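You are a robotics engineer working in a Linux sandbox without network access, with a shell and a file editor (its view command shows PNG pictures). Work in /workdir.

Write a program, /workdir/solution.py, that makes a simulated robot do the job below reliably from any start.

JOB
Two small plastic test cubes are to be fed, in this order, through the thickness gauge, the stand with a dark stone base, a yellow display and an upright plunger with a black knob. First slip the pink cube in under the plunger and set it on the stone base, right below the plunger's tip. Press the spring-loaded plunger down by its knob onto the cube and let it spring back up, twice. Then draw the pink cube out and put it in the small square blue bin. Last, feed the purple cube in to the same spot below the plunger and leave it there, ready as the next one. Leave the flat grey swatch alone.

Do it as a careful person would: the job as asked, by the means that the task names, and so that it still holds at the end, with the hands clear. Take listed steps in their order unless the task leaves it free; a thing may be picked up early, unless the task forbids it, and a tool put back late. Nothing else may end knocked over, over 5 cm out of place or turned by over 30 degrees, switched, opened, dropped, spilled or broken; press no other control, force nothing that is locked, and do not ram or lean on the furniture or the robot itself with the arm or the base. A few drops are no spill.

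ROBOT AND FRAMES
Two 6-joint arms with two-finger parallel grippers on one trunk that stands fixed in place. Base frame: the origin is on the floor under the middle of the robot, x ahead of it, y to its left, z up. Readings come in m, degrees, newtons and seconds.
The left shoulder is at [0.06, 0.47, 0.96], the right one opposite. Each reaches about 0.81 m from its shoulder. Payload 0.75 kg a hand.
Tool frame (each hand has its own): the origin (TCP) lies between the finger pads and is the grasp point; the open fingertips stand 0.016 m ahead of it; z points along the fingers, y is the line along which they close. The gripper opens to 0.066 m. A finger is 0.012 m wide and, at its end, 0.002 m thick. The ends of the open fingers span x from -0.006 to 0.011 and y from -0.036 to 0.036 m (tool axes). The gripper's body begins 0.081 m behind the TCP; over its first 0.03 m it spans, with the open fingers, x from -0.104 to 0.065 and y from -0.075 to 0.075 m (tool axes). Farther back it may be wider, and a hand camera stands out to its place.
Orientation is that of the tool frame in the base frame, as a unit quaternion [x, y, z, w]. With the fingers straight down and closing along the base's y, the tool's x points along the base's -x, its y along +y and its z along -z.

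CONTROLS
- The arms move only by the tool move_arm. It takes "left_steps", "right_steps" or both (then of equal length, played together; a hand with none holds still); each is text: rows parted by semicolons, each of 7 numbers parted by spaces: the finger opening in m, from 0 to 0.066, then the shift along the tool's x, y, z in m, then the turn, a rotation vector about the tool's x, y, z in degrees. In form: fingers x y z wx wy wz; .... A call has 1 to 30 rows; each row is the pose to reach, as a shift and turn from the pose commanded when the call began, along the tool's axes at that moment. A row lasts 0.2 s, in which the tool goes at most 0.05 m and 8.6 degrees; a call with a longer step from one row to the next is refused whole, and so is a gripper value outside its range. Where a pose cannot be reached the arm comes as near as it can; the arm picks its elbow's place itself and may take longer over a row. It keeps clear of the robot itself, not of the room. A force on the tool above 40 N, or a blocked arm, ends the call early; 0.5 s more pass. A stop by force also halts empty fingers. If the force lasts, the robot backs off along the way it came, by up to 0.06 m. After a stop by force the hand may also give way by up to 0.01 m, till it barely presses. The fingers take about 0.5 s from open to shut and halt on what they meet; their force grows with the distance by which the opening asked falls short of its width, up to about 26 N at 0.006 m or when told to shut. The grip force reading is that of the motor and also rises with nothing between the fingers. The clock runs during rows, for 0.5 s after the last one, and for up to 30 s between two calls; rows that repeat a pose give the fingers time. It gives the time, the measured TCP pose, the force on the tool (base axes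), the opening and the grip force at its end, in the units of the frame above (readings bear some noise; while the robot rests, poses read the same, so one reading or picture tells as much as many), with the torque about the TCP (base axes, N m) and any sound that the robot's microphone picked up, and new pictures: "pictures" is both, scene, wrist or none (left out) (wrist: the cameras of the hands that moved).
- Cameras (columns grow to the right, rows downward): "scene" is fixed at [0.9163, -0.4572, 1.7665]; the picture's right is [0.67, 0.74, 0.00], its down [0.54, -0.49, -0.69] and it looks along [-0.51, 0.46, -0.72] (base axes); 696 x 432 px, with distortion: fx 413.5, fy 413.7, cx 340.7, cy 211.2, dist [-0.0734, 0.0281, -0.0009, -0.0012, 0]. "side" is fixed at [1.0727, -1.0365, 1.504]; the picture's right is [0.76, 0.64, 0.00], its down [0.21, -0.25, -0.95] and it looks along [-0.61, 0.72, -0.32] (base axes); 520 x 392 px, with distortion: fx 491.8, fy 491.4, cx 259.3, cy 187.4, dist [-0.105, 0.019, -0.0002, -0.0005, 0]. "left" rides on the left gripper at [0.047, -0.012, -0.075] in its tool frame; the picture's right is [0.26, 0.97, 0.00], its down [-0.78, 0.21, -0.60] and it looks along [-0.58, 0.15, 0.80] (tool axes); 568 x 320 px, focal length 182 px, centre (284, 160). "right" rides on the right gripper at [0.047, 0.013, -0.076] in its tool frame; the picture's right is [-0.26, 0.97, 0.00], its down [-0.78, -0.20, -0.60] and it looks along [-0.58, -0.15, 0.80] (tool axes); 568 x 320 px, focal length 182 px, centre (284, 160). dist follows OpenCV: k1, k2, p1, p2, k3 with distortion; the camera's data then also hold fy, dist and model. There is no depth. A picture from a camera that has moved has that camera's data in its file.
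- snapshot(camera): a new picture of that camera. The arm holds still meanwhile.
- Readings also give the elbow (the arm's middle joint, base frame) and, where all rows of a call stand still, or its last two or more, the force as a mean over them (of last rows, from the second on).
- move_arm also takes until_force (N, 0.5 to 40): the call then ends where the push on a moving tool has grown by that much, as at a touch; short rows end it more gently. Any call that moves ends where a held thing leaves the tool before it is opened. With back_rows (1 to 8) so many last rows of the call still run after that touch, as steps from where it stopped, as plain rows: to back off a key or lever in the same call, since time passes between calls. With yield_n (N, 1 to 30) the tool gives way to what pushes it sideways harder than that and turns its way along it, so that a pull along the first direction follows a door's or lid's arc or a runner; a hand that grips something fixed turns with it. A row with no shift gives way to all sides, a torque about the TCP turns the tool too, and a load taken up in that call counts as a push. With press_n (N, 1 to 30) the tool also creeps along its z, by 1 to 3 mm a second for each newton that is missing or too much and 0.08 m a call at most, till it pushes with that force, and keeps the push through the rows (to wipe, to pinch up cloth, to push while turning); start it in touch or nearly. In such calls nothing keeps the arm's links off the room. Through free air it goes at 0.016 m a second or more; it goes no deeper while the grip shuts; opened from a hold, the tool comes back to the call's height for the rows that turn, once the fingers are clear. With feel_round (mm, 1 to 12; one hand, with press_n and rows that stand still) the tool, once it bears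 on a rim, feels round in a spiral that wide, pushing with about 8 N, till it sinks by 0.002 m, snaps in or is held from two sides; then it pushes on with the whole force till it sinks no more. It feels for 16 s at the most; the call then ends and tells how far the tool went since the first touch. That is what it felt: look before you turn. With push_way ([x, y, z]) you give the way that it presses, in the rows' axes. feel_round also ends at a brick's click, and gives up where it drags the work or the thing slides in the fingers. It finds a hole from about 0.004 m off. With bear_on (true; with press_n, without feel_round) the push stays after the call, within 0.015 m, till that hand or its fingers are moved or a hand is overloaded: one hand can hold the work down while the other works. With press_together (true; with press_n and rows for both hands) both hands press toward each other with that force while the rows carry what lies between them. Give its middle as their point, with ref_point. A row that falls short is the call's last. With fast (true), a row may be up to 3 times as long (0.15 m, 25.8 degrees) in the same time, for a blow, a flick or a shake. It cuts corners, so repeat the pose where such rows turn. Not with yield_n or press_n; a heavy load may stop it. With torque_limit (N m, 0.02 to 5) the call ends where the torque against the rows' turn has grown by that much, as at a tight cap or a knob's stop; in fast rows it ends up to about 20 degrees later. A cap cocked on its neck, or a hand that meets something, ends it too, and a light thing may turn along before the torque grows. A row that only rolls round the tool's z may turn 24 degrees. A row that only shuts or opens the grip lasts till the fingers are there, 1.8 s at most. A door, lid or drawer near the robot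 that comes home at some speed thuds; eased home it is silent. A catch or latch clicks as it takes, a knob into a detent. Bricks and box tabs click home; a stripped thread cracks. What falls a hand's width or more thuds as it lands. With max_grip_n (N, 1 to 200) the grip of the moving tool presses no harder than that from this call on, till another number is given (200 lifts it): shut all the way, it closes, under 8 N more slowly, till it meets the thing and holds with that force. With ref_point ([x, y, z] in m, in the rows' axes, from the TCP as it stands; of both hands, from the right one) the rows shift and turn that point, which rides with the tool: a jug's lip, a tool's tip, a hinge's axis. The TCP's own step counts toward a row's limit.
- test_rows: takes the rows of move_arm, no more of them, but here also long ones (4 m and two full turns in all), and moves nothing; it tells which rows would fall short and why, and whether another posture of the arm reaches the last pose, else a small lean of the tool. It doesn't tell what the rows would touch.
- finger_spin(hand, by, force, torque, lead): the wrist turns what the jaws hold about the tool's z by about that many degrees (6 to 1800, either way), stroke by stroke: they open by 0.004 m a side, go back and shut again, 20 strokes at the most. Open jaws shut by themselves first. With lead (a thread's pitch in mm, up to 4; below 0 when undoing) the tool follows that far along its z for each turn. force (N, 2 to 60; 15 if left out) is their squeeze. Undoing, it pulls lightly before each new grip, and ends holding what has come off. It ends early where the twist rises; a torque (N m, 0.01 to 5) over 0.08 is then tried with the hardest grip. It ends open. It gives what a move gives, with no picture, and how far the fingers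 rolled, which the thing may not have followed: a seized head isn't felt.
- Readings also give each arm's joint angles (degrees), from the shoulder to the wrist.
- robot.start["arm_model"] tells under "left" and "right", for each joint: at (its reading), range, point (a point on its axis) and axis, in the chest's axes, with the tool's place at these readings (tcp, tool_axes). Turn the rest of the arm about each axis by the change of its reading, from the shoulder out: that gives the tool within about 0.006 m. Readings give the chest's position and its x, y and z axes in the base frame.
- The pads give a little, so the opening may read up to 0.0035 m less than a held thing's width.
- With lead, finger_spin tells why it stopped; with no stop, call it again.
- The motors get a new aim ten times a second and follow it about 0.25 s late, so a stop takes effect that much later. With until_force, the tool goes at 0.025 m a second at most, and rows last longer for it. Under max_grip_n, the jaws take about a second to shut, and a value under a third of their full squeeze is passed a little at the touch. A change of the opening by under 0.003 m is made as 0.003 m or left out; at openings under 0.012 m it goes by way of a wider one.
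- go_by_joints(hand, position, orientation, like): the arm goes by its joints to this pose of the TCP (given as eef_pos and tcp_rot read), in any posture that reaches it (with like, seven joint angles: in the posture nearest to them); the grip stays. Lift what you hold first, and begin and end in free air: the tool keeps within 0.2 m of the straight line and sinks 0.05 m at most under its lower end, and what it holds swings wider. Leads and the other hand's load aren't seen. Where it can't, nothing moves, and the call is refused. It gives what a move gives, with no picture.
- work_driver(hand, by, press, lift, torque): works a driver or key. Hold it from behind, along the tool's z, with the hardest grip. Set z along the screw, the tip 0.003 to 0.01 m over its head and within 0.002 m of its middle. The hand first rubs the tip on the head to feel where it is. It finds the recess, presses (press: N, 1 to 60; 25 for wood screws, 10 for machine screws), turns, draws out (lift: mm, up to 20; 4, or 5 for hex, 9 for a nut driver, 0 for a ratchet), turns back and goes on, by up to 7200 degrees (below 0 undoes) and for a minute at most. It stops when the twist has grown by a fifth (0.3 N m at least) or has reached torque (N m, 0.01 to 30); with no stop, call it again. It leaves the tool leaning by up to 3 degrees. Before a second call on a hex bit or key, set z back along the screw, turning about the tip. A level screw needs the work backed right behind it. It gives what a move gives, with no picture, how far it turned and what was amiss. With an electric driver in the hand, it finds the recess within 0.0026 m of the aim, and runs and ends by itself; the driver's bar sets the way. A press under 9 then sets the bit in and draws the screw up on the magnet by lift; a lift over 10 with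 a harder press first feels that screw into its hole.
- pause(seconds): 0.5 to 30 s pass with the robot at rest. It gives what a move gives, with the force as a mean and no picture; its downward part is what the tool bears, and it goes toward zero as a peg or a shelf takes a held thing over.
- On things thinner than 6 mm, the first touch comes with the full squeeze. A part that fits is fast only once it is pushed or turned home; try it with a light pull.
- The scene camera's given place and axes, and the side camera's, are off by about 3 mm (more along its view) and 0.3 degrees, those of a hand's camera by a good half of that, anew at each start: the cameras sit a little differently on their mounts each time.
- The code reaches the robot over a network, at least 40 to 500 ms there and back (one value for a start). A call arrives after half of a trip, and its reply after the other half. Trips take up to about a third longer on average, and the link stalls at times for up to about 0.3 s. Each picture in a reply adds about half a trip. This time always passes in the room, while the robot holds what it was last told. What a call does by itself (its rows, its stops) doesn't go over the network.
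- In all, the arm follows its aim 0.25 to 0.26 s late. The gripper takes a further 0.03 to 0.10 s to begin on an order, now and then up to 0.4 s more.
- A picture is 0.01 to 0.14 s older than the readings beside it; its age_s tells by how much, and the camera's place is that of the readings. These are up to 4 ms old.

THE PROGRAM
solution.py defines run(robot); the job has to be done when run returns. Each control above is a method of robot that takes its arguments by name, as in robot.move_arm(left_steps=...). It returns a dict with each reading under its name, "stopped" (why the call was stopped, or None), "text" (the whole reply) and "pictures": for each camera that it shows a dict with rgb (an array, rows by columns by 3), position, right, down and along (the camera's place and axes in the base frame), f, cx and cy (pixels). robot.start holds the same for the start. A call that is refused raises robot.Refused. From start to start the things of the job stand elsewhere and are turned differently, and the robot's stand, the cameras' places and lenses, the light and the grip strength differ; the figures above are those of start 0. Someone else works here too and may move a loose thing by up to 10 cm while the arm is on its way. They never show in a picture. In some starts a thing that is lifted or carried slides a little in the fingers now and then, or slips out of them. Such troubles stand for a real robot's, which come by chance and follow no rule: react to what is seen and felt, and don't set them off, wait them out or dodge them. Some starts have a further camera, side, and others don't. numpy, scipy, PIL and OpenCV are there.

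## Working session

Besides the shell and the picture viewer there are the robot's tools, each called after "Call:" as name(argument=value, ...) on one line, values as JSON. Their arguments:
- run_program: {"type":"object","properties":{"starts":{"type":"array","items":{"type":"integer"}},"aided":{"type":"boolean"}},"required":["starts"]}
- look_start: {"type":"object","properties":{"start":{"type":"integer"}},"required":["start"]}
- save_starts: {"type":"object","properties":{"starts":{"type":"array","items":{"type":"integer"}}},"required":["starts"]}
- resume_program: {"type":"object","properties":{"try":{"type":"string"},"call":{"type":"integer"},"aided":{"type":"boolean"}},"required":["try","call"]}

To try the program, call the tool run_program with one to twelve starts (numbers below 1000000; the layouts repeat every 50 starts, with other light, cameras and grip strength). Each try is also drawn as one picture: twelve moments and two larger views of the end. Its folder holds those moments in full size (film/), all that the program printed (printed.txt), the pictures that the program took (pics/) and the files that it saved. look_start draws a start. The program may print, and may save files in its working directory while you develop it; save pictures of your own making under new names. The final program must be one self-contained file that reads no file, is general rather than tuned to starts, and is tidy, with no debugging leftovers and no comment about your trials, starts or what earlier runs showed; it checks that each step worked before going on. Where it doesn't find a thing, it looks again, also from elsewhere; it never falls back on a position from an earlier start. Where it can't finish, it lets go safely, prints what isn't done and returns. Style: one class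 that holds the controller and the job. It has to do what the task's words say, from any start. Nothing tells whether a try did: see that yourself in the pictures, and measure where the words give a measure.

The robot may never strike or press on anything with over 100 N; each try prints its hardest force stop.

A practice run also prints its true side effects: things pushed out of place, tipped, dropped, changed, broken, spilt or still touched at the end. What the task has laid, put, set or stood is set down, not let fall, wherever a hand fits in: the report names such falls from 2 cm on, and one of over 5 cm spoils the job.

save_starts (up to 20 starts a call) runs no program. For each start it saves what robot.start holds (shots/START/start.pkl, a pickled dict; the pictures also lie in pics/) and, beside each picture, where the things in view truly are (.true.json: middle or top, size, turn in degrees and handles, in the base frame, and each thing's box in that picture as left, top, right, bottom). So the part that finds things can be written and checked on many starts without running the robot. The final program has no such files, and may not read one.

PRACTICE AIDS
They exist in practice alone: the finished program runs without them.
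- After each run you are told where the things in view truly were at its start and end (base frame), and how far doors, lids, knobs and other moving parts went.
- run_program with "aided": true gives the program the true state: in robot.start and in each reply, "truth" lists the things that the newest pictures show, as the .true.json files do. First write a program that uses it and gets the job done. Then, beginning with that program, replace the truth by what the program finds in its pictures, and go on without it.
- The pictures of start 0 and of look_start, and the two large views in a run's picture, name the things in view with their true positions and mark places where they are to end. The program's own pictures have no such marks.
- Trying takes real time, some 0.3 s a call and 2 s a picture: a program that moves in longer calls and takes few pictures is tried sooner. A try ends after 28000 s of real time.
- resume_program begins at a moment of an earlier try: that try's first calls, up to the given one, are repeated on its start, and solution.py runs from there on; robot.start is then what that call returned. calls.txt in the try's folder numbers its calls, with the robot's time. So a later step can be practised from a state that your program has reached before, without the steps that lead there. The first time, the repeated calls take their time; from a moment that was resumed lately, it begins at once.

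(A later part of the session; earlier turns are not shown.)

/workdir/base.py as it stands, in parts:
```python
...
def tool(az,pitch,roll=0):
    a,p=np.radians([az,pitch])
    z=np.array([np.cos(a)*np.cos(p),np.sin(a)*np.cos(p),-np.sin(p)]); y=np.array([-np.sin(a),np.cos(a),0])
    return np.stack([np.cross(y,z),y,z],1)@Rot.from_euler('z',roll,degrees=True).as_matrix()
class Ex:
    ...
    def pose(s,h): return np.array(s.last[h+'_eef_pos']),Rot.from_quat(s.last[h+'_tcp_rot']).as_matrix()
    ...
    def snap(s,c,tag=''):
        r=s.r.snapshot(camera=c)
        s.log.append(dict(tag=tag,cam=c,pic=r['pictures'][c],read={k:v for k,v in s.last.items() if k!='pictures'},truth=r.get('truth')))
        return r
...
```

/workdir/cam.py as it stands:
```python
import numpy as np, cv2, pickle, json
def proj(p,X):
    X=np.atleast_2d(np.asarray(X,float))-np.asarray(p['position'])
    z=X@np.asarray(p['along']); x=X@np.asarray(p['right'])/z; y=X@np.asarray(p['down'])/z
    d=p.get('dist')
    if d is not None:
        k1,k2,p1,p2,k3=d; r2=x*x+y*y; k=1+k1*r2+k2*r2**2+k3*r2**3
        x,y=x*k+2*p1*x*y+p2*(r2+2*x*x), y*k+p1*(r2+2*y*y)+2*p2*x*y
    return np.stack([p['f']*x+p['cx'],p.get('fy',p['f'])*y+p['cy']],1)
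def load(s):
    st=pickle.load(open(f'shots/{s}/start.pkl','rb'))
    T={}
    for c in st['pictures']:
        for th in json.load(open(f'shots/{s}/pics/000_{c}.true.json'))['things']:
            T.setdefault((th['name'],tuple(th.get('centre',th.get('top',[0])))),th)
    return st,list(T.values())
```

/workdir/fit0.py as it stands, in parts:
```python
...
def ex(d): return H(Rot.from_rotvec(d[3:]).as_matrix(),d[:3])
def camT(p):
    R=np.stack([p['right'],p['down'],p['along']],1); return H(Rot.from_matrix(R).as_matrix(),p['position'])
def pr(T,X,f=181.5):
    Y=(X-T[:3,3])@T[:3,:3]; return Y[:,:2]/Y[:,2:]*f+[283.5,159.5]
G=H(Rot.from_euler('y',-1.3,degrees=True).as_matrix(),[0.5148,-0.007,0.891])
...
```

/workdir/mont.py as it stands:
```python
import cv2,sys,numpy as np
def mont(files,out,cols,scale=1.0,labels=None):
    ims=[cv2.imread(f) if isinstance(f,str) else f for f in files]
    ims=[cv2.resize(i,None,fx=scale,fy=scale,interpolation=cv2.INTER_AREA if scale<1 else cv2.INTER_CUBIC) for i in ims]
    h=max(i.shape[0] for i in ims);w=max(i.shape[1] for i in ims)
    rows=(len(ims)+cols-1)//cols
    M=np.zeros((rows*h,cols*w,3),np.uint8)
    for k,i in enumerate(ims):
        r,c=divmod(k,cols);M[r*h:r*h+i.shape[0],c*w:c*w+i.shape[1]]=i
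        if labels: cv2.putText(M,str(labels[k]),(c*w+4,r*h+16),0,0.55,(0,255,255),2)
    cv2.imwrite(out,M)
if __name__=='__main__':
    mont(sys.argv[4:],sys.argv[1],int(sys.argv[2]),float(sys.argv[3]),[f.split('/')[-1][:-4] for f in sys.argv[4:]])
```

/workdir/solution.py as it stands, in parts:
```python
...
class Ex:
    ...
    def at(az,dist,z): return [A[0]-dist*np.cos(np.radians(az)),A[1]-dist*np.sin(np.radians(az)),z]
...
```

```bash
cd /workdir; cat > calib.py <<'E'
import numpy as np, cv2, pickle, sys
from fit0 import H,ex,camT,pr,G,Rot,least_squares
from mont import mont
P0=dict(bx0=-.05,bx1=.09,by=.055,bz0=-.029,br=.002,cx=.068,cr=.011,cz=.195,pr=.003,pz=.055,kr=.013,kz0=.242,kz1=.252,
 dx0=-.037,dx1=-.007,dy=.036,dz0=.109,dz1=.173,dr=.008,ly=.033,lz0=.1415,lz1=.1665,lx=-.038,lb=.0025,ax1=.083,ay=.012,az0=.137,az1=.161,zz=.124,zr=.009)
def box(lo,hi,r,eye,n=8,crease=True):
    lo=np.array(lo)+r;hi=np.array(hi)-r;out=[]
    for a in range(3):
        b,c=(a+1)%3,(a+2)%3;t=np.eye(3)[a]
        for sb in(-1,1):
            for sc in(-1,1):
                p=np.zeros((n,3));p[:,a]=lo[a]+(hi[a]-lo[a])*(np.arange(n)+.5)/n;p[:,b]=hi[b] if sb>0 else lo[b];p[:,c]=hi[c] if sc>0 else lo[c]
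                n1,n2=sb*np.eye(3)[b],sc*np.eye(3)[c]
                v=eye-p[0];v[a]=0;d=np.linalg.norm(v);v/=d
                f1,f2=d*v@n1>r,d*v@n2>r
                if f1!=f2:
                    ns=[r/d*v+s*np.sqrt(1-(r/d)**2)*np.cross(t,v) for s in(-1,1)]
                    nn=max(ns,key=lambda q:min(q@n1,q@n2))
                    out.append((p+r*nn,t,nn,'s'))
                elif f1 and crease: out.append((p+r*(n1+n2)/2**.5,t,n1-n2,'c'))
    return out
def cyl(x,r,z0,z1,eye,n=8,caps=()):
    v=eye-[x,0,0];v[2]=0;d=np.linalg.norm(v);v/=d;t=np.array([0,0,1.]);out=[]
    for s in(-1,1):
        nn=r/d*v+s*np.sqrt(1-(r/d)**2)*np.cross(t,v)
        out.append((np.array([x,0,0])+r*nn+np.outer(z0+(z1-z0)*(np.arange(n)+.5)/n,t),t,nn,'s'))
    for s in caps:
        z=z1 if s>0 else z0; side=-1 if (eye[2]-z)*s>0 else 1
        for a in(-.5,0,.5):
            u=side*(np.cos(a)*v+np.sin(a)*np.cross(t,v))
            out.append((np.array([[x,0,z]])+r*u,np.cross(t,u),s*t,'s'))
    return out
def model(p,eye):
    E=[]
    def add(n,l): E.extend([(n,)+e for e in l])
    add('base',box([p['bx0'],-p['by'],p['bz0']],[p['bx1'],p['by'],0],p['br'],eye))
    add('disp',box([p['dx0'],-p['dy'],p['dz0']],[p['dx1'],p['dy'],p['dz1']],p['dr'],eye,6,False))
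    add('col',cyl(p['cx'],p['cr'],.01,p['cz'],eye,10,(1,)))
    add('pl',cyl(0,p['pr'],p['pz'],p['kz0'],eye,16,(-1,)))
    add('knob',cyl(0,p['kr'],p['kz0'],p['kz1'],eye,2,(-1,1)))
    add('arm',[e for e in box([0.01,-p['ay'],p['az0']],[p['ax1'],p['ay'],p['az1']],.0005,eye,4,False) if e[2][0]>-.1 or e[1][0]])
    if eye[0]<p['lx']-0.04:
        k=(np.arange(6)+.5)/6
        for nm,b in(('lo',0),('li',p['lb'])):
            y,z0,z1=p['ly']-b,p['lz0']+b,p['lz1']-b
            for z,s in((z0,-1),(z1,1)): E.append((nm,np.c_[np.full(6,p['lx']),(2*k-1)*y*.9,np.full(6,z)],np.eye(3)[1],s*np.eye(3)[2],'s'))
            for s in(-1,1): E.append((nm,np.c_[np.full(3,p['lx']),np.full(3,s*y),z0+(z1-z0)*np.array([.25,.5,.75])],np.eye(3)[2],s*np.eye(3)[1],'s'))
    X=np.vstack([e[1] for e in E]);rep=lambda i:np.concatenate([[e[i]]*len(e[1]) for e in E])
    return X,rep(2),rep(3),rep(0),rep(4)
def visible(p,eye,X,names):
    B={'disp':([p['dx0'],-p['dy'],p['dz0']],[p['dx1'],p['dy'],p['dz1']]),'arm':([-.007,-p['ay'],p['az0']],[p['ax1'],p['ay'],p['az1']]),'x':([-.007,-.008,.112],[.008,.008,.172]),
       'col':([p['cx']-.011,-.011,0],[p['cx']+.011,.011,p['cz']]),'pl':([-.004,-.004,.055],[.004,.004,.25]),'z':([-.048,-.009,.115],[-.03,.009,.133])}
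    ok=np.ones(len(X),bool)
    for n,(lo,hi) in B.items():
        d=X-eye;d[np.abs(d)<1e-9]=1e-9;a=(np.array(lo)-.001-eye)/d;b=(np.array(hi)+.001-eye)/d
        t0=np.minimum(a,b).max(1);t1=np.maximum(a,b).min(1)
        own=(names==n)|((n=='disp')&np.isin(names,['lo','li']))|((n=='col')&(names=='arm'))|((n=='pl')&(names=='knob'))
        ok&=~((t0<t1)&(t0<1)&(t1>0))|own
    return ok
def fmask(cam,w=0.066):
    m=np.zeros((320,568),np.uint8)
    polys=[[(224,130),(233,146),(198,320),(0,320),(0,205)],[(340,100),(568,90),(568,320),(430,320),(340,120)]]
    for q in polys:
        q=np.array(q); 
        if cam=='left': q[:,0]=567-q[:,0]
        cv2.fillPoly(m,[q],1)
    return cv2.dilate(m,np.ones((7,7)))
def profiles(img,U,N,W):
    s=np.arange(-W-1,W+1.01,.5);Tn=np.c_[-N[:,1],N[:,0]];acc=0
    for o in(-1,0,1):
        Q=(U+o*Tn)[:,None]+s[None,:,None]*N[:,None]
        acc=acc+cv2.remap(img,Q[...,0].astype('f4'),Q[...,1].astype('f4'),cv2.INTER_CUBIC,borderMode=cv2.BORDER_REPLICATE)/3
    return s[2:-2],(acc[:,3:-1]-acc[:,1:-3])
def normals(T,X,Tn,Nn):
    U=pr(T,X);d=pr(T,X+1e-4*Tn)-U;N=np.c_[-d[:,1],d[:,0]];N/=np.linalg.norm(N,axis=1)[:,None]
    N*=np.sign(((pr(T,X+1e-4*Nn)-U)*N).sum(1))[:,None];return U,N
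def respond(D,names,kind):
    g=np.linalg.norm(D,axis=2)/3**.5;lum=D.mean(2);yel=(D[...,0]*.3+D[...,1]*.7-D[...,2])
    R=g.copy()
    m=names=='disp';R[m]=np.maximum(-yel[m],0)*.7
    m=names=='lo';R[m]=np.maximum(D[m][...,:2].mean(2),0)
    m=names=='li';R[m]=np.maximum(-lum[m],0)
    m=((names=='base')&(kind=='s'))|(names=='knob')|(names=='arm');R[m]=g[m]*(lum[m]>0)
    return R
def track(l,T,p,sig,W,rng=np.random.default_rng(0)):
    img=l['pic']['rgb'].astype('f4');M=fmask(l['cam'])
    for it,w in enumerate(W):
        X,Tn,Nn,names,kind=model(p,T[:3,3]);U,N=normals(T,X,Tn,Nn)
        ok=visible(p,T[:3,3],X,names)&(U[:,0]>2)&(U[:,0]<565)&(U[:,1]>2)&(U[:,1]<317)
        ok[ok]&=M[U[ok,1].astype(int),U[ok,0].astype(int)]==0
        idx=np.nonzero(ok)[0];X,U,N,names,kind=X[ok],U[ok],N[ok],names[ok],kind[ok]
        s,D=profiles(img,U,N,w);R=respond(D,names,kind);R=R/(R+15)
        J=np.stack([((pr(T@ex(np.eye(6)[k]*1e-5),X)-U)*N).sum(1)/1e-5 for k in range(6)],1)
        if w>2.5:
            from scipy.ndimage import gaussian_filter1d as gf
            mu=np.zeros(6);C=np.diag(sig**2)*(w/W[0])**2;Ci=np.linalg.inv(C)
            for b in np.geomspace(w/6,.5,10):
                Rb=gf(R**2,b*2,axis=1);d=rng.multivariate_normal(mu,C,1500)
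                k=np.clip(np.rint((d@J.T+w)*2).astype(int),0,len(s)-1)
                sc=Rb[np.arange(len(X)),k].sum(1);e=d[np.argsort(-sc)[:80]];mu=e.mean(0);C=np.cov(e.T)*1.3
            T=T@ex(mu)
        else:
            k=np.clip((R*np.exp(-.5*(s/1.5)**2)).argmax(1),1,len(s)-2);i=np.arange(len(X))
            for _ in range(2): k=np.clip(k+(R[i,k+1]>R[i,k])-(R[i,k-1]>R[i,k]).astype(int),1,len(s)-2)
            a,b,c=R[i,k-1],R[i,k],R[i,k+1];off=s[k]+.5*np.clip(.5*(a-c)/np.minimum(a-2*b+c,-1e-6),-1,1);wt=b**2*np.where(kind=='c',.3,1)
            r=least_squares(lambda d:np.sqrt(wt)*(J@d-off),np.zeros(6),loss='cauchy',f_scale=.3,x_scale=[1,1,1,5,5,5]);T=T@ex(r.x)
    return T,dict(idx=idx,Q=U+N*off[:,None],N=N,wt=wt,U=U,names=names,res=J@r.x-off)
def draw(l,T,p,o,z=3):
    im=cv2.resize(l['pic']['rgb'][:,:,::-1],None,fx=z,fy=z,interpolation=cv2.INTER_CUBIC)
    X=model(p,T[:3,3])[0][o['idx']];U=pr(T,X)
    for u,r,w in zip(U,o['res'],o['wt']): cv2.circle(im,tuple(np.rint((u+.5)*z-.5).astype(int)),1,(0,255,0) if abs(r)<.7 and w>.1 else (0,0,255),-1)
    c=int(U[:,0].mean()*z);c=min(max(c,100*z),468*z);return im[:,c-80*z:c+80*z]
if __name__=='__main__':
    L=pickle.load(open('runs/004_start0/log.pkl','rb'))[:11];p=dict(P0)
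    sig=np.r_[[.006]*3,[.05]*3];Ts=[];Os=[]
    for l in L:
        T,o=track(l,np.linalg.inv(G)@camT(l['pic']),p,sig,[24,10,4,2,2]);Ts.append(T);Os.append(o)
    good=[i for i in range(11) if (np.abs(Os[i]['res'])<.8).mean()>.5];print([round((np.abs(o['res'])<.8).mean(),2) for o in Os])
    free=[k for k in p if k not in('zz','zr','bx0','bx1','br')]
    for it in range(3):
        def f(v):
            q=dict(p);q.update({k:p[k]+v[j] for j,k in enumerate(free)});out=[v[:len(free)]*100]
            for n,i in enumerate(good):
                T=Ts[i]@ex(v[len(free)+6*n:][:6]);o=Os[i];X=model(q,Ts[i][:3,3])[0]
                out.append(np.sqrt(o['wt'])*((pr(T,X[np.minimum(o['idx'],len(X)-1)])-o['Q'])*o['N']).sum(1))
            return np.concatenate(out)
        r=least_squares(f,np.zeros(len(free)+6*len(good)),loss='cauchy',f_scale=.3,max_nfev=8,x_scale=.001)
        p.update({k:p[k]+r.x[j] for j,k in enumerate(free)})
        for n,i in enumerate(good): Ts[i]=Ts[i]@ex(r.x[len(free)+6*n:][:6])
        for i in range(11): Ts[i],Os[i]=track(L[i],Ts[i],p,sig,[2,2])
        print({k:round(float(v)*1000,1) for k,v in p.items()})
    for i,l in enumerate(L):
        D=np.linalg.inv(camT(l['pic']))@G@Ts[i];print(i,l['cam'],np.round(D[:3,3]*1000,1),np.round(Rot.from_matrix(D[:3,:3]).as_rotvec(degrees=True),1),round((np.abs(Os[i]['res'])<.6).mean(),2))
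    pickle.dump(p,open('w/p.pkl','wb'))
    mont([draw(L[i],Ts[i],p,Os[i]) for i in (0,2,4,5,6,7,8,9)],'w/m.png',4,0.9)
E
time python3 calib.py
```

```text
[np.float64(0.84), np.float64(0.68), np.float64(0.67), np.float64(0.69), np.float64(0.75), np.float64(0.78), np.float64(0.74), np.float64(0.87), np.float64(0.69), np.float64(0.65), np.float64(0.84)]
{'bx0': -50.0, 'bx1': 90.0, 'by': 54.9, 'bz0': -29.3, 'br': 2.0, 'cx': 65.8, 'cr': 10.9, 'cz': 192.2, 'pr': 3.4, 'pz': 55.9, 'kr': 12.9, 'kz0': 239.4, 'kz1': 249.0, 'dx0': -34.9, 'dx1': -6.4, 'dy': 36.0, 'dz0': 107.1, 'dz1': 171.8, 'dr': 8.6, 'ly': 32.1, 'lz0': 139.8, 'lz1': 163.6, 'lx': -37.0, 'lb': 2.7, 'ax1': 80.8, 'ay': 13.0, 'az0': 134.6, 'az1': 156.6, 'zz': 124.0, 'zr': 9.0}
{'bx0': -50.0, 'bx1': 90.0, 'by': 54.8, 'bz0': -29.1, 'br': 2.0, 'cx': 65.5, 'cr': 10.9, 'cz': 191.5, 'pr': 3.7, 'pz': 56.3, 'kr': 12.8, 'kz0': 237.9, 'kz1': 248.9, 'dx0': -34.3, 'dx1': -6.3, 'dy': 36.0, 'dz0': 107.0, 'dz1': 171.6, 'dr': 8.5, 'ly': 32.1, 'lz0': 139.6, 'lz1': 163.4, 'lx': -36.5, 'lb': 2.7, 'ax1': 79.7, 'ay': 13.8, 'az0': 133.5, 'az1': 156.0, 'zz': 124.0, 'zr': 9.0}
{'bx0': -50.0, 'bx1': 90.0, 'by': 54.9, 'bz0': -29.0, 'br': 2.0, 'cx': 65.6, 'cr': 11.0, 'cz': 191.5, 'pr': 3.8, 'pz': 56.5, 'kr': 12.8, 'kz0': 238.0, 'kz1': 248.9, 'dx0': -34.2, 'dx1': -6.2, 'dy': 36.0, 'dz0': 107.1, 'dz1': 171.7, 'dr': 8.5, 'ly': 32.1, 'lz0': 139.7, 'lz1': 163.5, 'lx': -36.4, 'lb': 2.7, 'ax1': 80.0, 'ay': 13.6, 'az0': 132.1, 'az1': 156.0, 'zz': 124.0, 'zr': 9.0}
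0 right [-6.8  3.3 -4.4] [ 1.6  1.6 -3. ] 0.88
1 right [-7.2  2.2 -1.3] [ 1.5  2.1 -3.4] 0.89
2 right [-5.1  0.8 -0.1] [ 1.7  2.1 -3.3] 0.78
3 right [-6.2  3.9  3.5] [ 0.4  1.3 -3.7] 0.81
4 right [-5.1  4.1  3.6] [-0.1  1.4 -3.9] 0.9
5 right [-4.9  1.1 -0.6] [ 1.1  3.7 -2.2] 0.79
6 right [-5.8  1.3 -1.4] [ 1.6  2.9 -2.7] 0.87
7 left [3.3 0.8 0.1] [ 0.2 -2.   5.9] 0.92
8 left [5.  0.4 1.6] [ 0.4 -3.9  7.3] 0.84
9 left [ 4.7 -1.7  1.8] [ 1.3 -4.6  6.6] 0.68
10 left [ 3.  -0.6  4.1] [ 0.2 -3.8  7.3] 0.74
real	1m4.495s
user	1m7.917s
sys	0m0.256s
```

View /workdir/w/m.png

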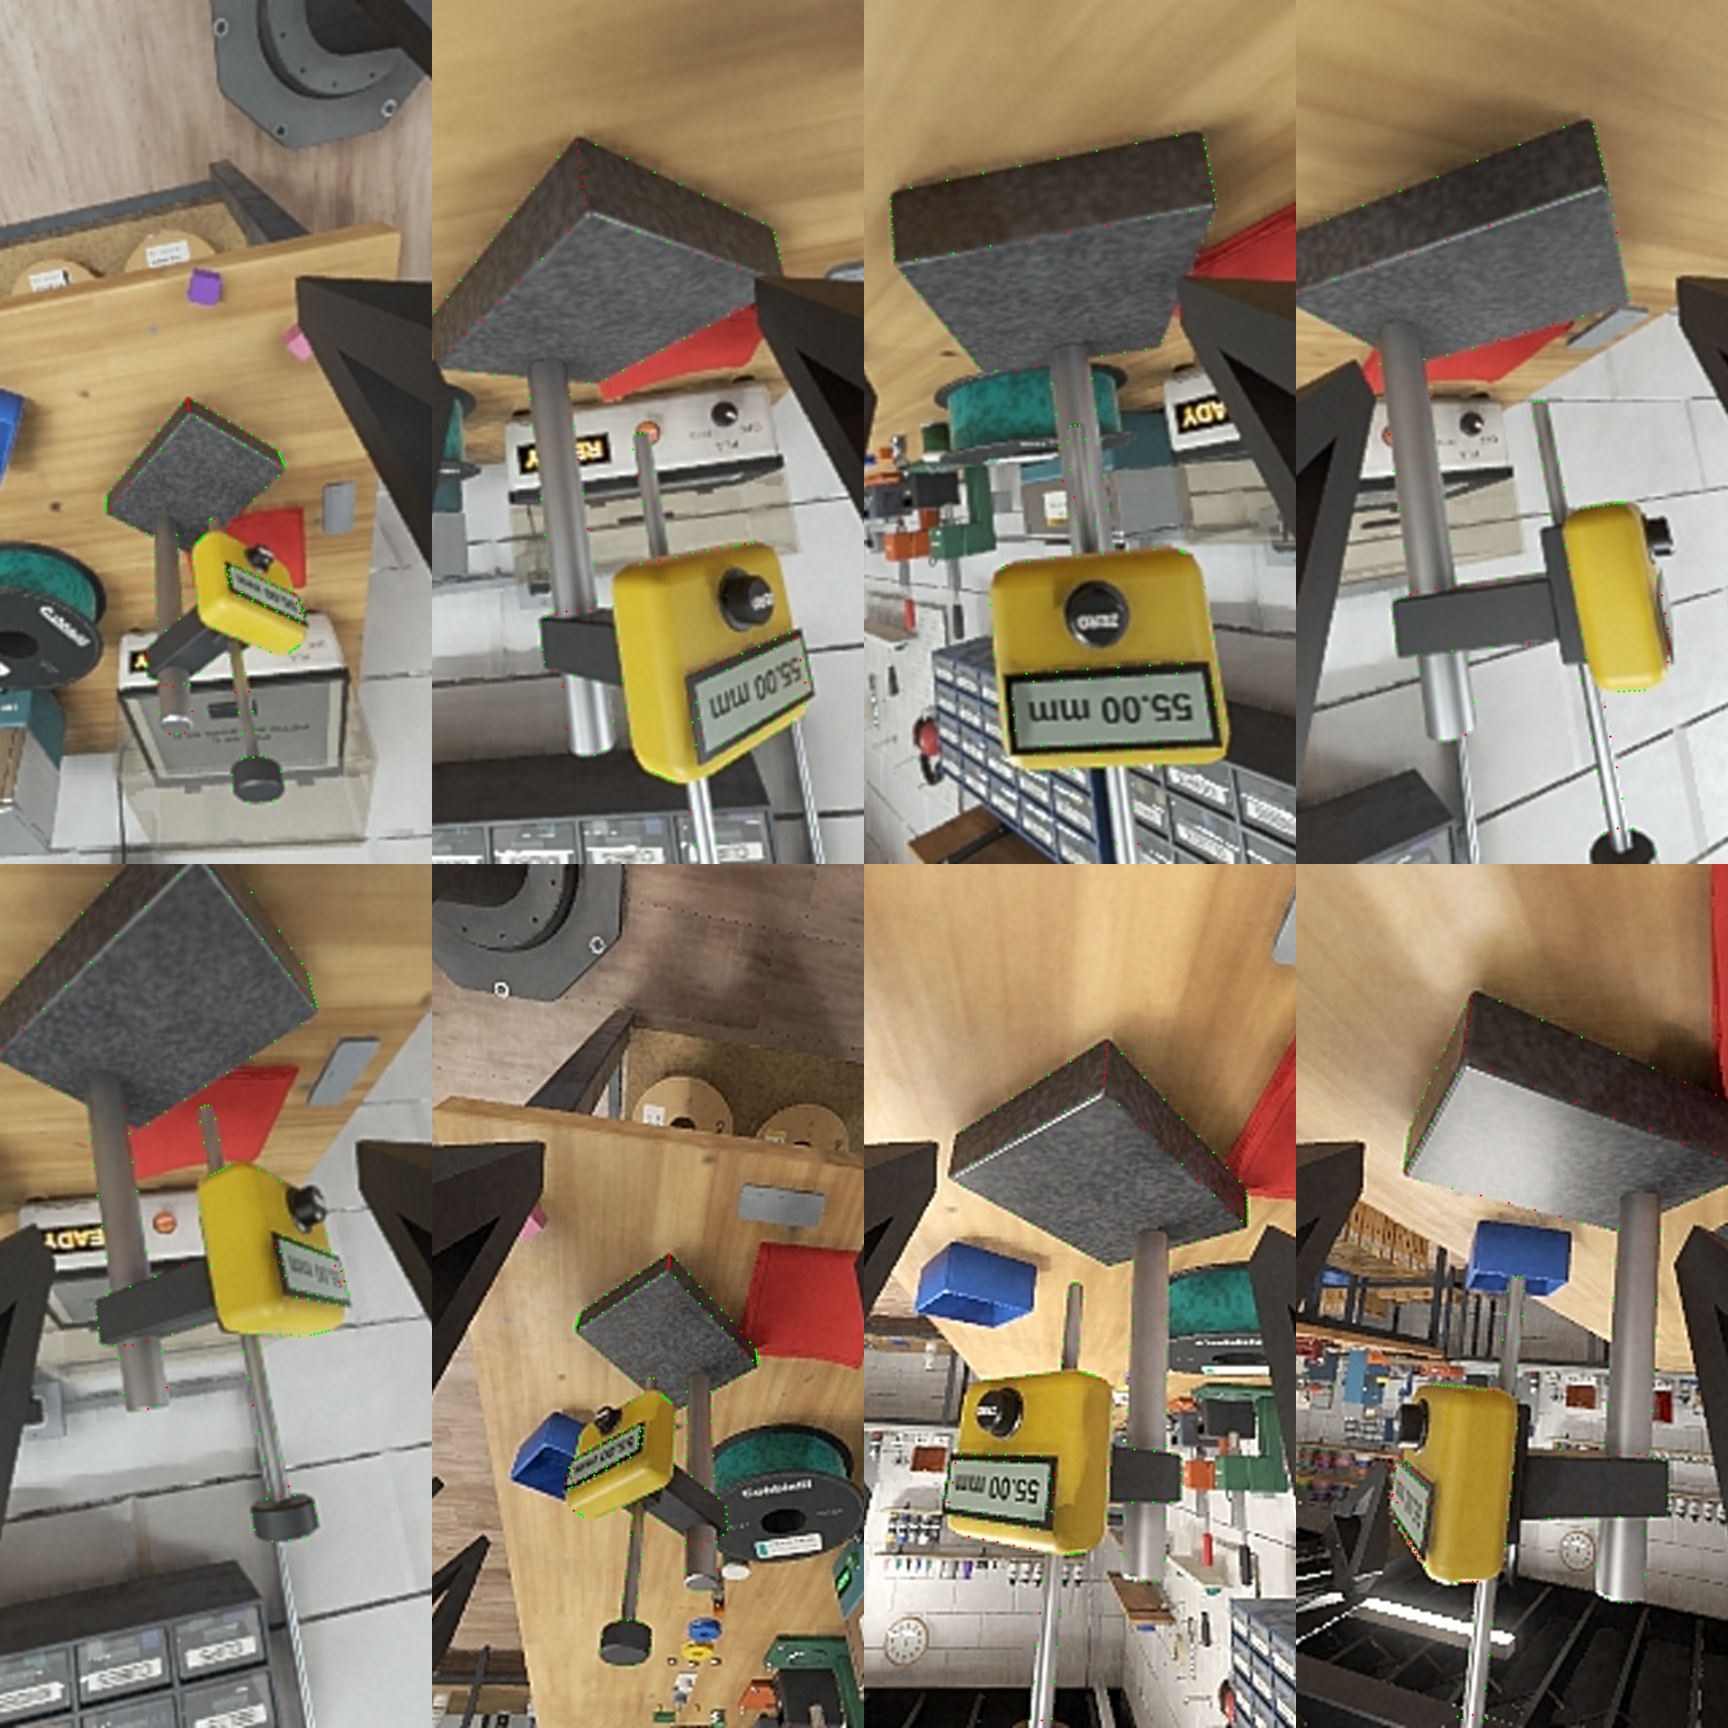

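```bash
cd /workdir; cat > kin.py <<'E'
import numpy as np
from scipy.spatial.transform import Rotation as Rot
def H(R,t):
    M=np.eye(4);M[:3,:3]=R;M[:3,3]=t;return M
J6=[0,1,3,4,5,6]
class Kin:
    def __init__(s,start,h):
        m=start['arm_model'][h];c=np.array(start['chest position'])
        s.at=np.radians(m['at'])[J6];s.pt=np.array(m['point'])[J6]+c;s.ax=np.array(m['axis'])[J6];s.ax/=np.linalg.norm(s.ax,axis=1)[:,None]
        s.T0=H(Rot.from_matrix(np.array(m['tool_axes']).T).as_matrix(),np.array(m['tcp'])+c)
    def fk(s,q,jac=False):
        M=np.eye(4);A=[];P=[]
        for i in range(6):
            A.append(M[:3,:3]@s.ax[i]);P.append(M[:3,:3]@s.pt[i]+M[:3,3])
            R=Rot.from_rotvec(s.ax[i]*(q[i]-s.at[i])).as_matrix();M=M@H(R,s.pt[i]-R@s.pt[i])
        T=M@s.T0
        if not jac: return T
        A=np.array(A);return T,np.vstack([np.cross(A,T[:3,3]-np.array(P)).T,A.T])
    def ik(s,T,q):
        q=np.array(q)
        for _ in range(50):
            F,J=s.fk(q,True);e=np.r_[T[:3,3]-F[:3,3],Rot.from_matrix(T[:3,:3]@F[:3,:3].T).as_rotvec()]
            q+=np.clip(J.T@np.linalg.solve(J@J.T+1e-6*np.eye(6),e),-.3,.3)
            if np.abs(e).max()<1e-6:break
        return q
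E
cat > t1.py <<'E'
from calib import *
from kin import Kin,J6
np.set_printoptions(suppress=True,linewidth=200,precision=1)
st=pickle.load(open('shots/0/start.pkl','rb'));p=pickle.load(open('w/p.pkl','rb'))
L=pickle.load(open('runs/004_start0/log.pkl','rb'))[:11];sig=np.r_[[.006]*3,[.05]*3]
for h in('right','left'):
    K=Kin(st,h);D=[]
    for l in L:
        if l['cam']!=h: continue
        T,o=track(l,np.linalg.inv(G)@camT(l['pic']),p,sig,[24,10,4,2,2]);r=l['read']
        q=np.radians(r[h+'_joint angles'])[J6];Tr=H(Rot.from_quat(r[h+'_tcp_rot']).as_matrix(),r[h+'_eef_pos']);F=K.fk(q)
        X=np.linalg.inv(Tr)@camT(l['pic']);true=G@T@np.linalg.inv(X)
        E=np.linalg.inv(Tr)@true
        print('fk-read',(F-Tr)[:3,3]*1000,'X',X[:3,3]*1000,'tcp err',(true-Tr)[:3,3]*1000,np.degrees(Rot.from_matrix(E[:3,:3]).as_rotvec()),'q',np.degrees(q),'dq',np.degrees(K.ik(true,q)-K.ik(Tr,q)))
        D.append((K.ik(Tr,q),true))
    def f(v):
        o=[]
        for q,t in D:
            E=np.linalg.inv(K.fk(q+v[:6])@ex(v[6:12]))@ex(np.r_[v[12:15],0,0,0])@t;o+=[E[:3,3]*1000,np.degrees(Rot.from_matrix(E[:3,:3]).as_rotvec())*3]
        return np.r_[np.concatenate(o),v[:6]/.05,v[6:9]/.002,v[9:12]/.004,v[12:]/.001]
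    r=least_squares(f,np.zeros(15));print(np.degrees(r.x[:6]),r.x[6:9]*1000,np.degrees(r.x[9:12]),r.x[12:]*1000);print(r.fun[:-15].reshape(-1,6)/[1,1,1,3,3,3])
E
python3 t1.py
```

```text
fk-read [ 0.3 -0.5 -0. ] X [ 47.8  12.6 -75. ] tcp err [ 0.4 -5.1  4.2] [ 0.1  1.7 -3.4] q [ 45.8  12.5  54.2  -0.5 113.6   1. ] dq [-0.5  1.1 -2.5 -0.1  3.1 -4. ]
fk-read [ 0.  -0.3 -0.8] X [ 47.7  13.2 -75.4] tcp err [ 1.  -4.5  0.1] [-0.   1.6 -3.9] q [46.   9.  91.4 -1.3 56.1  1.5] dq [-0.5  0.4 -1.   0.3  2.1 -4.6]
fk-read [-0.1  0.1 -0.3] X [ 47.7  12.7 -75.5] tcp err [ 0.6 -2.  -2.1] [-0.1  1.8 -3.9] q [ 45.9  12.2 105.   -2.9  18.    2.9] dq [-0.3  0.4 -1.   1.2  2.4 -5.2]
fk-read [ 0.4 -0.1 -0.3] X [ 47.7  12.8 -75.6] tcp err [ 4.7 -4.2  1.8] [ 1.   0.7 -3.7] q [ 60.6  19.2  95.7 -48.1  38.7  71.9] dq [-0.6  0.1 -0.9  1.3  1.3 -5.5]
fk-read [-0.3  0.1 -0.1] X [ 47.7  12.6 -76. ] tcp err [ 3.5 -4.5  2.9] [ 1.2  0.3 -3.9] q [ 67.2  32.9  73.2 -47.4  63.   84.9] dq [-0.4  0.1 -0.8  0.4  1.4 -4.9]
fk-read [-0.1 -0.3 -0.1] X [ 47.5  13.1 -75.7] tcp err [-1.  -0.6 -0.4] [-1.8  0.6 -4. ] q [ 26.   21.6  87.1  45.7  51.6 -77.1] dq [-0.3  0.8 -1.6 -0.7  2.7 -3.4]
fk-read [ 0.2 -0.1  0.1] X [ 47.4  12.9 -75.5] tcp err [-0.1 -2.4 -1.2] [-1.1  1.4 -3.9] q [ 35.6   8.4  89.3  24.2  44.7 -35.8] dq [-0.5  0.6 -1.2  0.1  2.5 -4.2]
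[-0.1  0.3 -0.7 -0.4  1.7 -3.7] [ 0.3 -0.4 -0.7] [-0.3  0.2 -0. ] [-1.1 -0.2 -0.8]
[[ 0.2 -0.6 -1.8  0.1  0.   0. ]
 [ 0.5 -0.5  0.2 -0.1 -0.1 -0.1]
 [ 0.3  1.2  0.3 -0.1  0.1  0.2]
 [-0.5  0.1  0.2 -0.3  0.3  0.1]
 [-0.9  0.1  0.1 -0.1  0.3 -0.3]
 [ 0.2 -0.1  0.8 -0.1 -0.1  0.1]
 [ 0.4 -0.3  0.  -0.1 -0.1  0.1]]
fk-read [-0.3 -0.5  0.4] X [ 46.9 -12.9 -74.8] tcp err [0.7 0.5 0.2] [-1.8  0.7  6. ] q [ 47.5  15.6  49.6  -0.4 115.1   2.5] dq [ 0.8  0.7 -1.1 -2.1  1.  -6.1]
fk-read [-0.  -0.3  0.6] X [ 47.9 -13.  -74.4] tcp err [ 0.7 -1.1 -0.8] [-1.1  0.7  8.2] q [47.3  9.  97.  -2.5 39.2  3.4] dq [ 0.6  0.5 -0.8 -2.2  1.  -6. ]
fk-read [ 0.4  0.3 -0. ] X [ 47.5 -12.8 -74.4] tcp err [-1.7 -1.8 -4. ] [0.1 1.4 8.1] q [ 31.7  16.6  94.9  42.9  39.  -65.4] dq [ 0.6  0.4 -0.5 -2.3  0.2 -5.8]
fk-read [ 0.  -0.2 -0.4] X [ 47.5 -13.1 -74.5] tcp err [ 0.7 -4.5 -1.5] [-1.2  0.6  8.1] q [ 68.3   4.2  98.5 -11.6  34.4  15.2] dq [ 0.8  1.2 -1.4 -2.7  1.2 -5.3]
[ 0.3  0.8 -1.1 -1.8  0.9 -6.4] [ 0.9 -1.6 -0.1] [-0.1  0.1  0. ] [ 0.5  0.5 -0.3]
[[ 0.2 -0.5 -0.4 -0.1 -0.   0.1]
 [ 0.5  0.4 -0.9  0.1 -0.   0.1]
 [ 0.1  0.1 -0.2 -0.2  0.1 -0.1]
 [-0.5 -0.4  1.5 -0.1  0.1 -0. ]]
```

```bash
cd /workdir; cat >> base.py <<'E'
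class Ex2(Ex):
    def __init__(s,robot):
        super().__init__(robot); s.K={h:Kin(robot.start,h) for h in s.cmd}; s.qc={h:s.K[h].ik(H(s.cmd[h][1],s.cmd[h][0]),s.q(h)) for h in s.cmd}; s.data=[]
    def q(s,h): return np.radians(s.last[h+'_joint angles'])[J6]
    def rows(s,h,Ts):
        p0,R0=s.cmd[h]
        return ';'.join(' '.join(f'{v:.5f}' for v in [s.w[h],*(R0.T@(T[:3,3]-p0)),*Rot.from_matrix(R0.T@T[:3,:3]).as_rotvec(degrees=True)]) for T in Ts)
    def goq(s,h,q,w=None,hold=1,tag='',n=None,**kw):
        if w is not None: s.w[h]=w
        q0=s.qc[h]; n=n or max(1,int(np.ceil(np.abs((q-q0)*[1,1,1,.5,.7,.5]).max()/np.radians(3))))
        Q=[q0+(q-q0)*k/n for k in list(range(1,n+1))+[n]*hold]
        while Q:
            Ts=[s.K[h].fk(x) for x in Q[:30]]
            s.last=s.r.move_arm(**{h+'_steps':s.rows(h,Ts)},**kw); s.cmd[h]=(Ts[-1][:3,3],Ts[-1][:3,:3]); s.qc[h]=Q[:30][-1]; Q=Q[30:]
        p,R=s.pose(h); qr=s.K[h].ik(H(R,p),s.q(h))
        s.data.append(dict(tag=tag,q0=q0,qc=q.copy(),q=qr,F=s.last[h+'_wrist_force']+s.last[h+'_torque'],t=s.last['time'],stopped=s.last['stopped'],text=s.last['text']))
    def gop(s,h,p,R,seed=None,**kw): s.goq(h,s.K[h].ik(H(R,p),s.qc[h] if seed is None else np.radians(seed)),**kw)
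    def save(s): pickle.dump(s.log,open('log.pkl','wb')); pickle.dump(s.data,open('data.pkl','wb'))
E
cat kin.py base.py > solution.py; cat >> solution.py <<'E'
def run(robot):
    e=Ex2(robot); h='right'
    e.gop(h,[0.55,-0.62,1.22],tool(40,45),w=0.02); e.snap('side'); e.snap(h)
    e.gop(h,[0.55,-0.62,1.22],tool(40,45,80),w=0.04); e.snap('side'); e.snap(h)
    e.gop(h,[0.55,-0.62,1.22],tool(40,45),w=0.0,hold=5); e.snap(h)
    e.w[h]=0.04
    rng=np.random.default_rng(0)
    P=[([0.36,-0.2,1.1],45,50),([0.33,-0.05,1.0],60,45),([0.40,-0.15,0.99],70,25),([0.42,-0.2,1.0],15,25),([0.5,-0.3,1.0],20,80),([0.62,-0.25,1.02],20,70),([0.7,-0.2,1.15],25,60),([0.45,-0.1,1.25],45,75),([0.4,0.08,1.22],55,60)]
    for i,(p,az,pit) in enumerate(P):
        e.gop(h,np.array(p),tool(az,pit),seed=[45,15,95,np.clip((az-np.degrees(np.arctan2(p[1]+.47,p[0]-.06)))*2,-70,70),40,0],tag='big')
        q=e.qc[h].copy()
        for k in range(2):
            sg=rng.choice([-1,1],6); sg[2]=-sg[1] if k else sg[2]
            e.goq(h,q+np.radians(2)*sg,tag='a'); e.goq(h,q-np.radians(2)*sg,tag='b')
        if i in(0,2):
            for d in list(np.arange(-1.7,2.1,0.3))+list(np.arange(1.9,-1,-0.5)): e.goq(h,q+np.radians(d)*sg,tag='small',hold=0)
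            e.goq(h,e.qc[h],tag='rest',hold=5)
        e.goq(h,q)
    e.save()
E
```

```text
(no output)
```

Call:
run_program(starts=[0,1])

```text
start 0: the program ran to its end; ended at 136 s after 104 calls; force stops 2, the hardest at 42 N; side effects: bin was pushed out of place; picture: runs/005_start0/film.png
truly, at the start (base frame, m): calibration cube middle [0.37, -0.021, 0.87], turned -5.0 degrees; thickness gauge anvil top [0.515, -0.007, 0.891], turned -90.0 degrees; thickness gauge plunger middle [0.511, -0.007, 1.077], slid to -0.0 (shut 0.0, open 0.055); printed tray middle [0.595, -0.211, 0.882], turned 13.0 degrees; calibration cube middle [0.379, -0.112, 0.87], turned -157.0 degrees
truly, at the end (base frame, m): calibration cube middle [0.37, -0.021, 0.87], turned -5.0 degrees; thickness gauge anvil top [0.515, -0.007, 0.891], turned -90.0 degrees; thickness gauge plunger middle [0.511, -0.007, 1.077], slid to -0.0 (shut 0.0, open 0.055); printed tray middle [0.554, -0.17, 0.882], turned 12.0 degrees; calibration cube middle [0.379, -0.112, 0.87], turned -157.0 degrees; thickness gauge middle [0.533, -0.007, 0.972], turned -90.0 degrees; damp spool middle [0.808, -0.054, 0.892], turned 65.0 degrees; shop rag middle [0.598, 0.116, 0.863], its own corners [[0.598, 0.024, 0.861], [0.604, 0.028, 0.862], [0.6, 0.03, 0.862], [0.592, 0.033, 0.863]], 26% lying open; colour swatch middle [0.488, 0.148, 0.862], turned 45.0 degrees; spent desiccant pod middle [0.912, -0.191, 0.883], turned 45.0 degrees
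truly, parts that move: thickness gauge plunger slides from 0 (shut) to 55 (open) mm: -0 at the start, -0 to -0 on the way, -0 at the end; thickness gauge zero button slides from 0 (shut) to 5 (open) mm: -0 at the start, -0 to -0 on the way, -0 at the end; dryer heat dial turns from 0 (shut) to 120 (open) degrees: 0 at the start, 0 to 0 on the way, 0 at the end; filament dryer start button slides from 0 (shut) to 5 (open) mm: -0 at the start, -0 to -0 on the way, -0 at the end; ultrasonic timer dial turns from 0 (shut) to 60 (open) degrees: 0 at the start, 0 to 0 on the way, 0 at the end

start 1: the program ran to its end; ended at 134 s after 104 calls; force stops 1, the hardest at 41 N; side effects: none; picture: runs/005_start1/film.png
truly, at the start (base frame, m): calibration cube middle [0.362, -0.109, 0.87], turned 11.0 degrees; thickness gauge anvil top [0.469, 0.059, 0.891], turned -45.0 degrees; thickness gauge plunger middle [0.466, 0.056, 1.077], slid to -0.0 (shut 0.0, open 0.055); printed tray middle [0.65, 0.023, 0.882], turned 173.0 degrees; calibration cube middle [0.392, -0.048, 0.87], turned -113.0 degrees; cable clip middle [0.423, 0.541, 1.346], turned 8.0 degrees; filament dryer lid middle [0.48, 0.438, 1.008], turned to -0.0 degrees (shut 0.0, open 100.0); cable clip middle [0.425, 0.585, 1.346], turned 9.0 degrees; cable clip middle [0.471, 0.542, 1.346], turned -18.0 degrees; hardware cabinet clips drawer middle [0.45, 0.588, 1.353], slid to 0.0 (shut 0.0, open 0.129); calibration cube middle [0.531, 0.535, 1.349], turned 3.0 degrees; filament dryer middle [0.48, 0.44, 0.907], turned 0.0 degrees; dryer heat dial middle [0.398, 0.296, 0.9], turned to 0.0 degrees (shut 0.0, open 120.0); hardware cabinet belts drawer middle [0.45, 0.588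, 1.425], slid to 0.0 (shut 0.0, open 0.129); calibration cube middle [0.563, 0.537, 1.349], turned -6.0 degrees; filament dryer start button middle [0.468, 0.304, 0.905], slid to -0.0 (shut 0.0, open 0.005)
truly, at the end (base frame, m): calibration cube middle [0.362, -0.109, 0.87], turned 11.0 degrees; thickness gauge anvil top [0.445, 0.079, 0.892], turned -59.0 degrees; thickness gauge plunger middle [0.445, 0.075, 1.077], slid to -0.0 (shut 0.0, open 0.055); printed tray middle [0.65, 0.023, 0.882], turned 173.0 degrees; calibration cube middle [0.392, -0.048, 0.87], turned -113.0 degrees; thickness gauge zero button middle [0.411, 0.056, 1.013], slid to -0.0 (shut 0.0, open 0.005); thickness gauge middle [0.463, 0.088, 0.972], turned -59.0 degrees; colour swatch middle [0.34, 0.15, 0.862], turned 90.0 degrees; cable clip middle [0.423, 0.541, 1.346], turned 8.0 degrees; filament dryer lid middle [0.48, 0.438, 1.008], turned to -0.0 degrees (shut 0.0, open 100.0); cable clip middle [0.425, 0.585, 1.346], turned 9.0 degrees; shop rag middle [0.441, 0.214, 0.863], its own corners [[0.499, 0.148, 0.861], [0.501, 0.153, 0.861], [0.497, 0.153, 0.862], [0.489, 0.152, 0.863]], 26% lying open; cable clip middle [0.471, 0.542, 1.346], turned -18.0 degrees; hardware cabinet clips drawer middle [0.45, 0.588, 1.353], slid to 0.0 (shut 0.0, open 0.129); calibration cube middle [0.531, 0.535, 1.349], turned 3.0 degrees; dryer heat dial middle [0.398, 0.296, 0.9], turned to 0.0 degrees (shut 0.0, open 120.0)
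truly, parts that move: thickness gauge plunger slides from 0 (shut) to 55 (open) mm: -0 at the start, -0 to 13.4 on the way, -0 at the end; filament dryer lid turns from 0 (shut) to 100 (open) degrees: -0 at the start, -0 to -0 on the way, -0 at the end; hardware cabinet clips drawer slides from 0 (shut) to 129 (open) mm: 0 at the start, 0 to 0 on the way, 0 at the end; dryer heat dial turns from 0 (shut) to 120 (open) degrees: 0 at the start, 0 to 0 on the way, 0 at the end; hardware cabinet belts drawer slides from 0 (shut) to 129 (open) mm: 0 at the start, 0 to 0 on the way, 0 at the end; filament dryer start button slides from 0 (shut) to 5 (open) mm: -0 at the start, -0 to -0 on the way, -0 at the end; thickness gauge zero button slides from 0 (shut) to 5 (open) mm: -0 at the start, -0 to -0 on the way, -0 at the end
```

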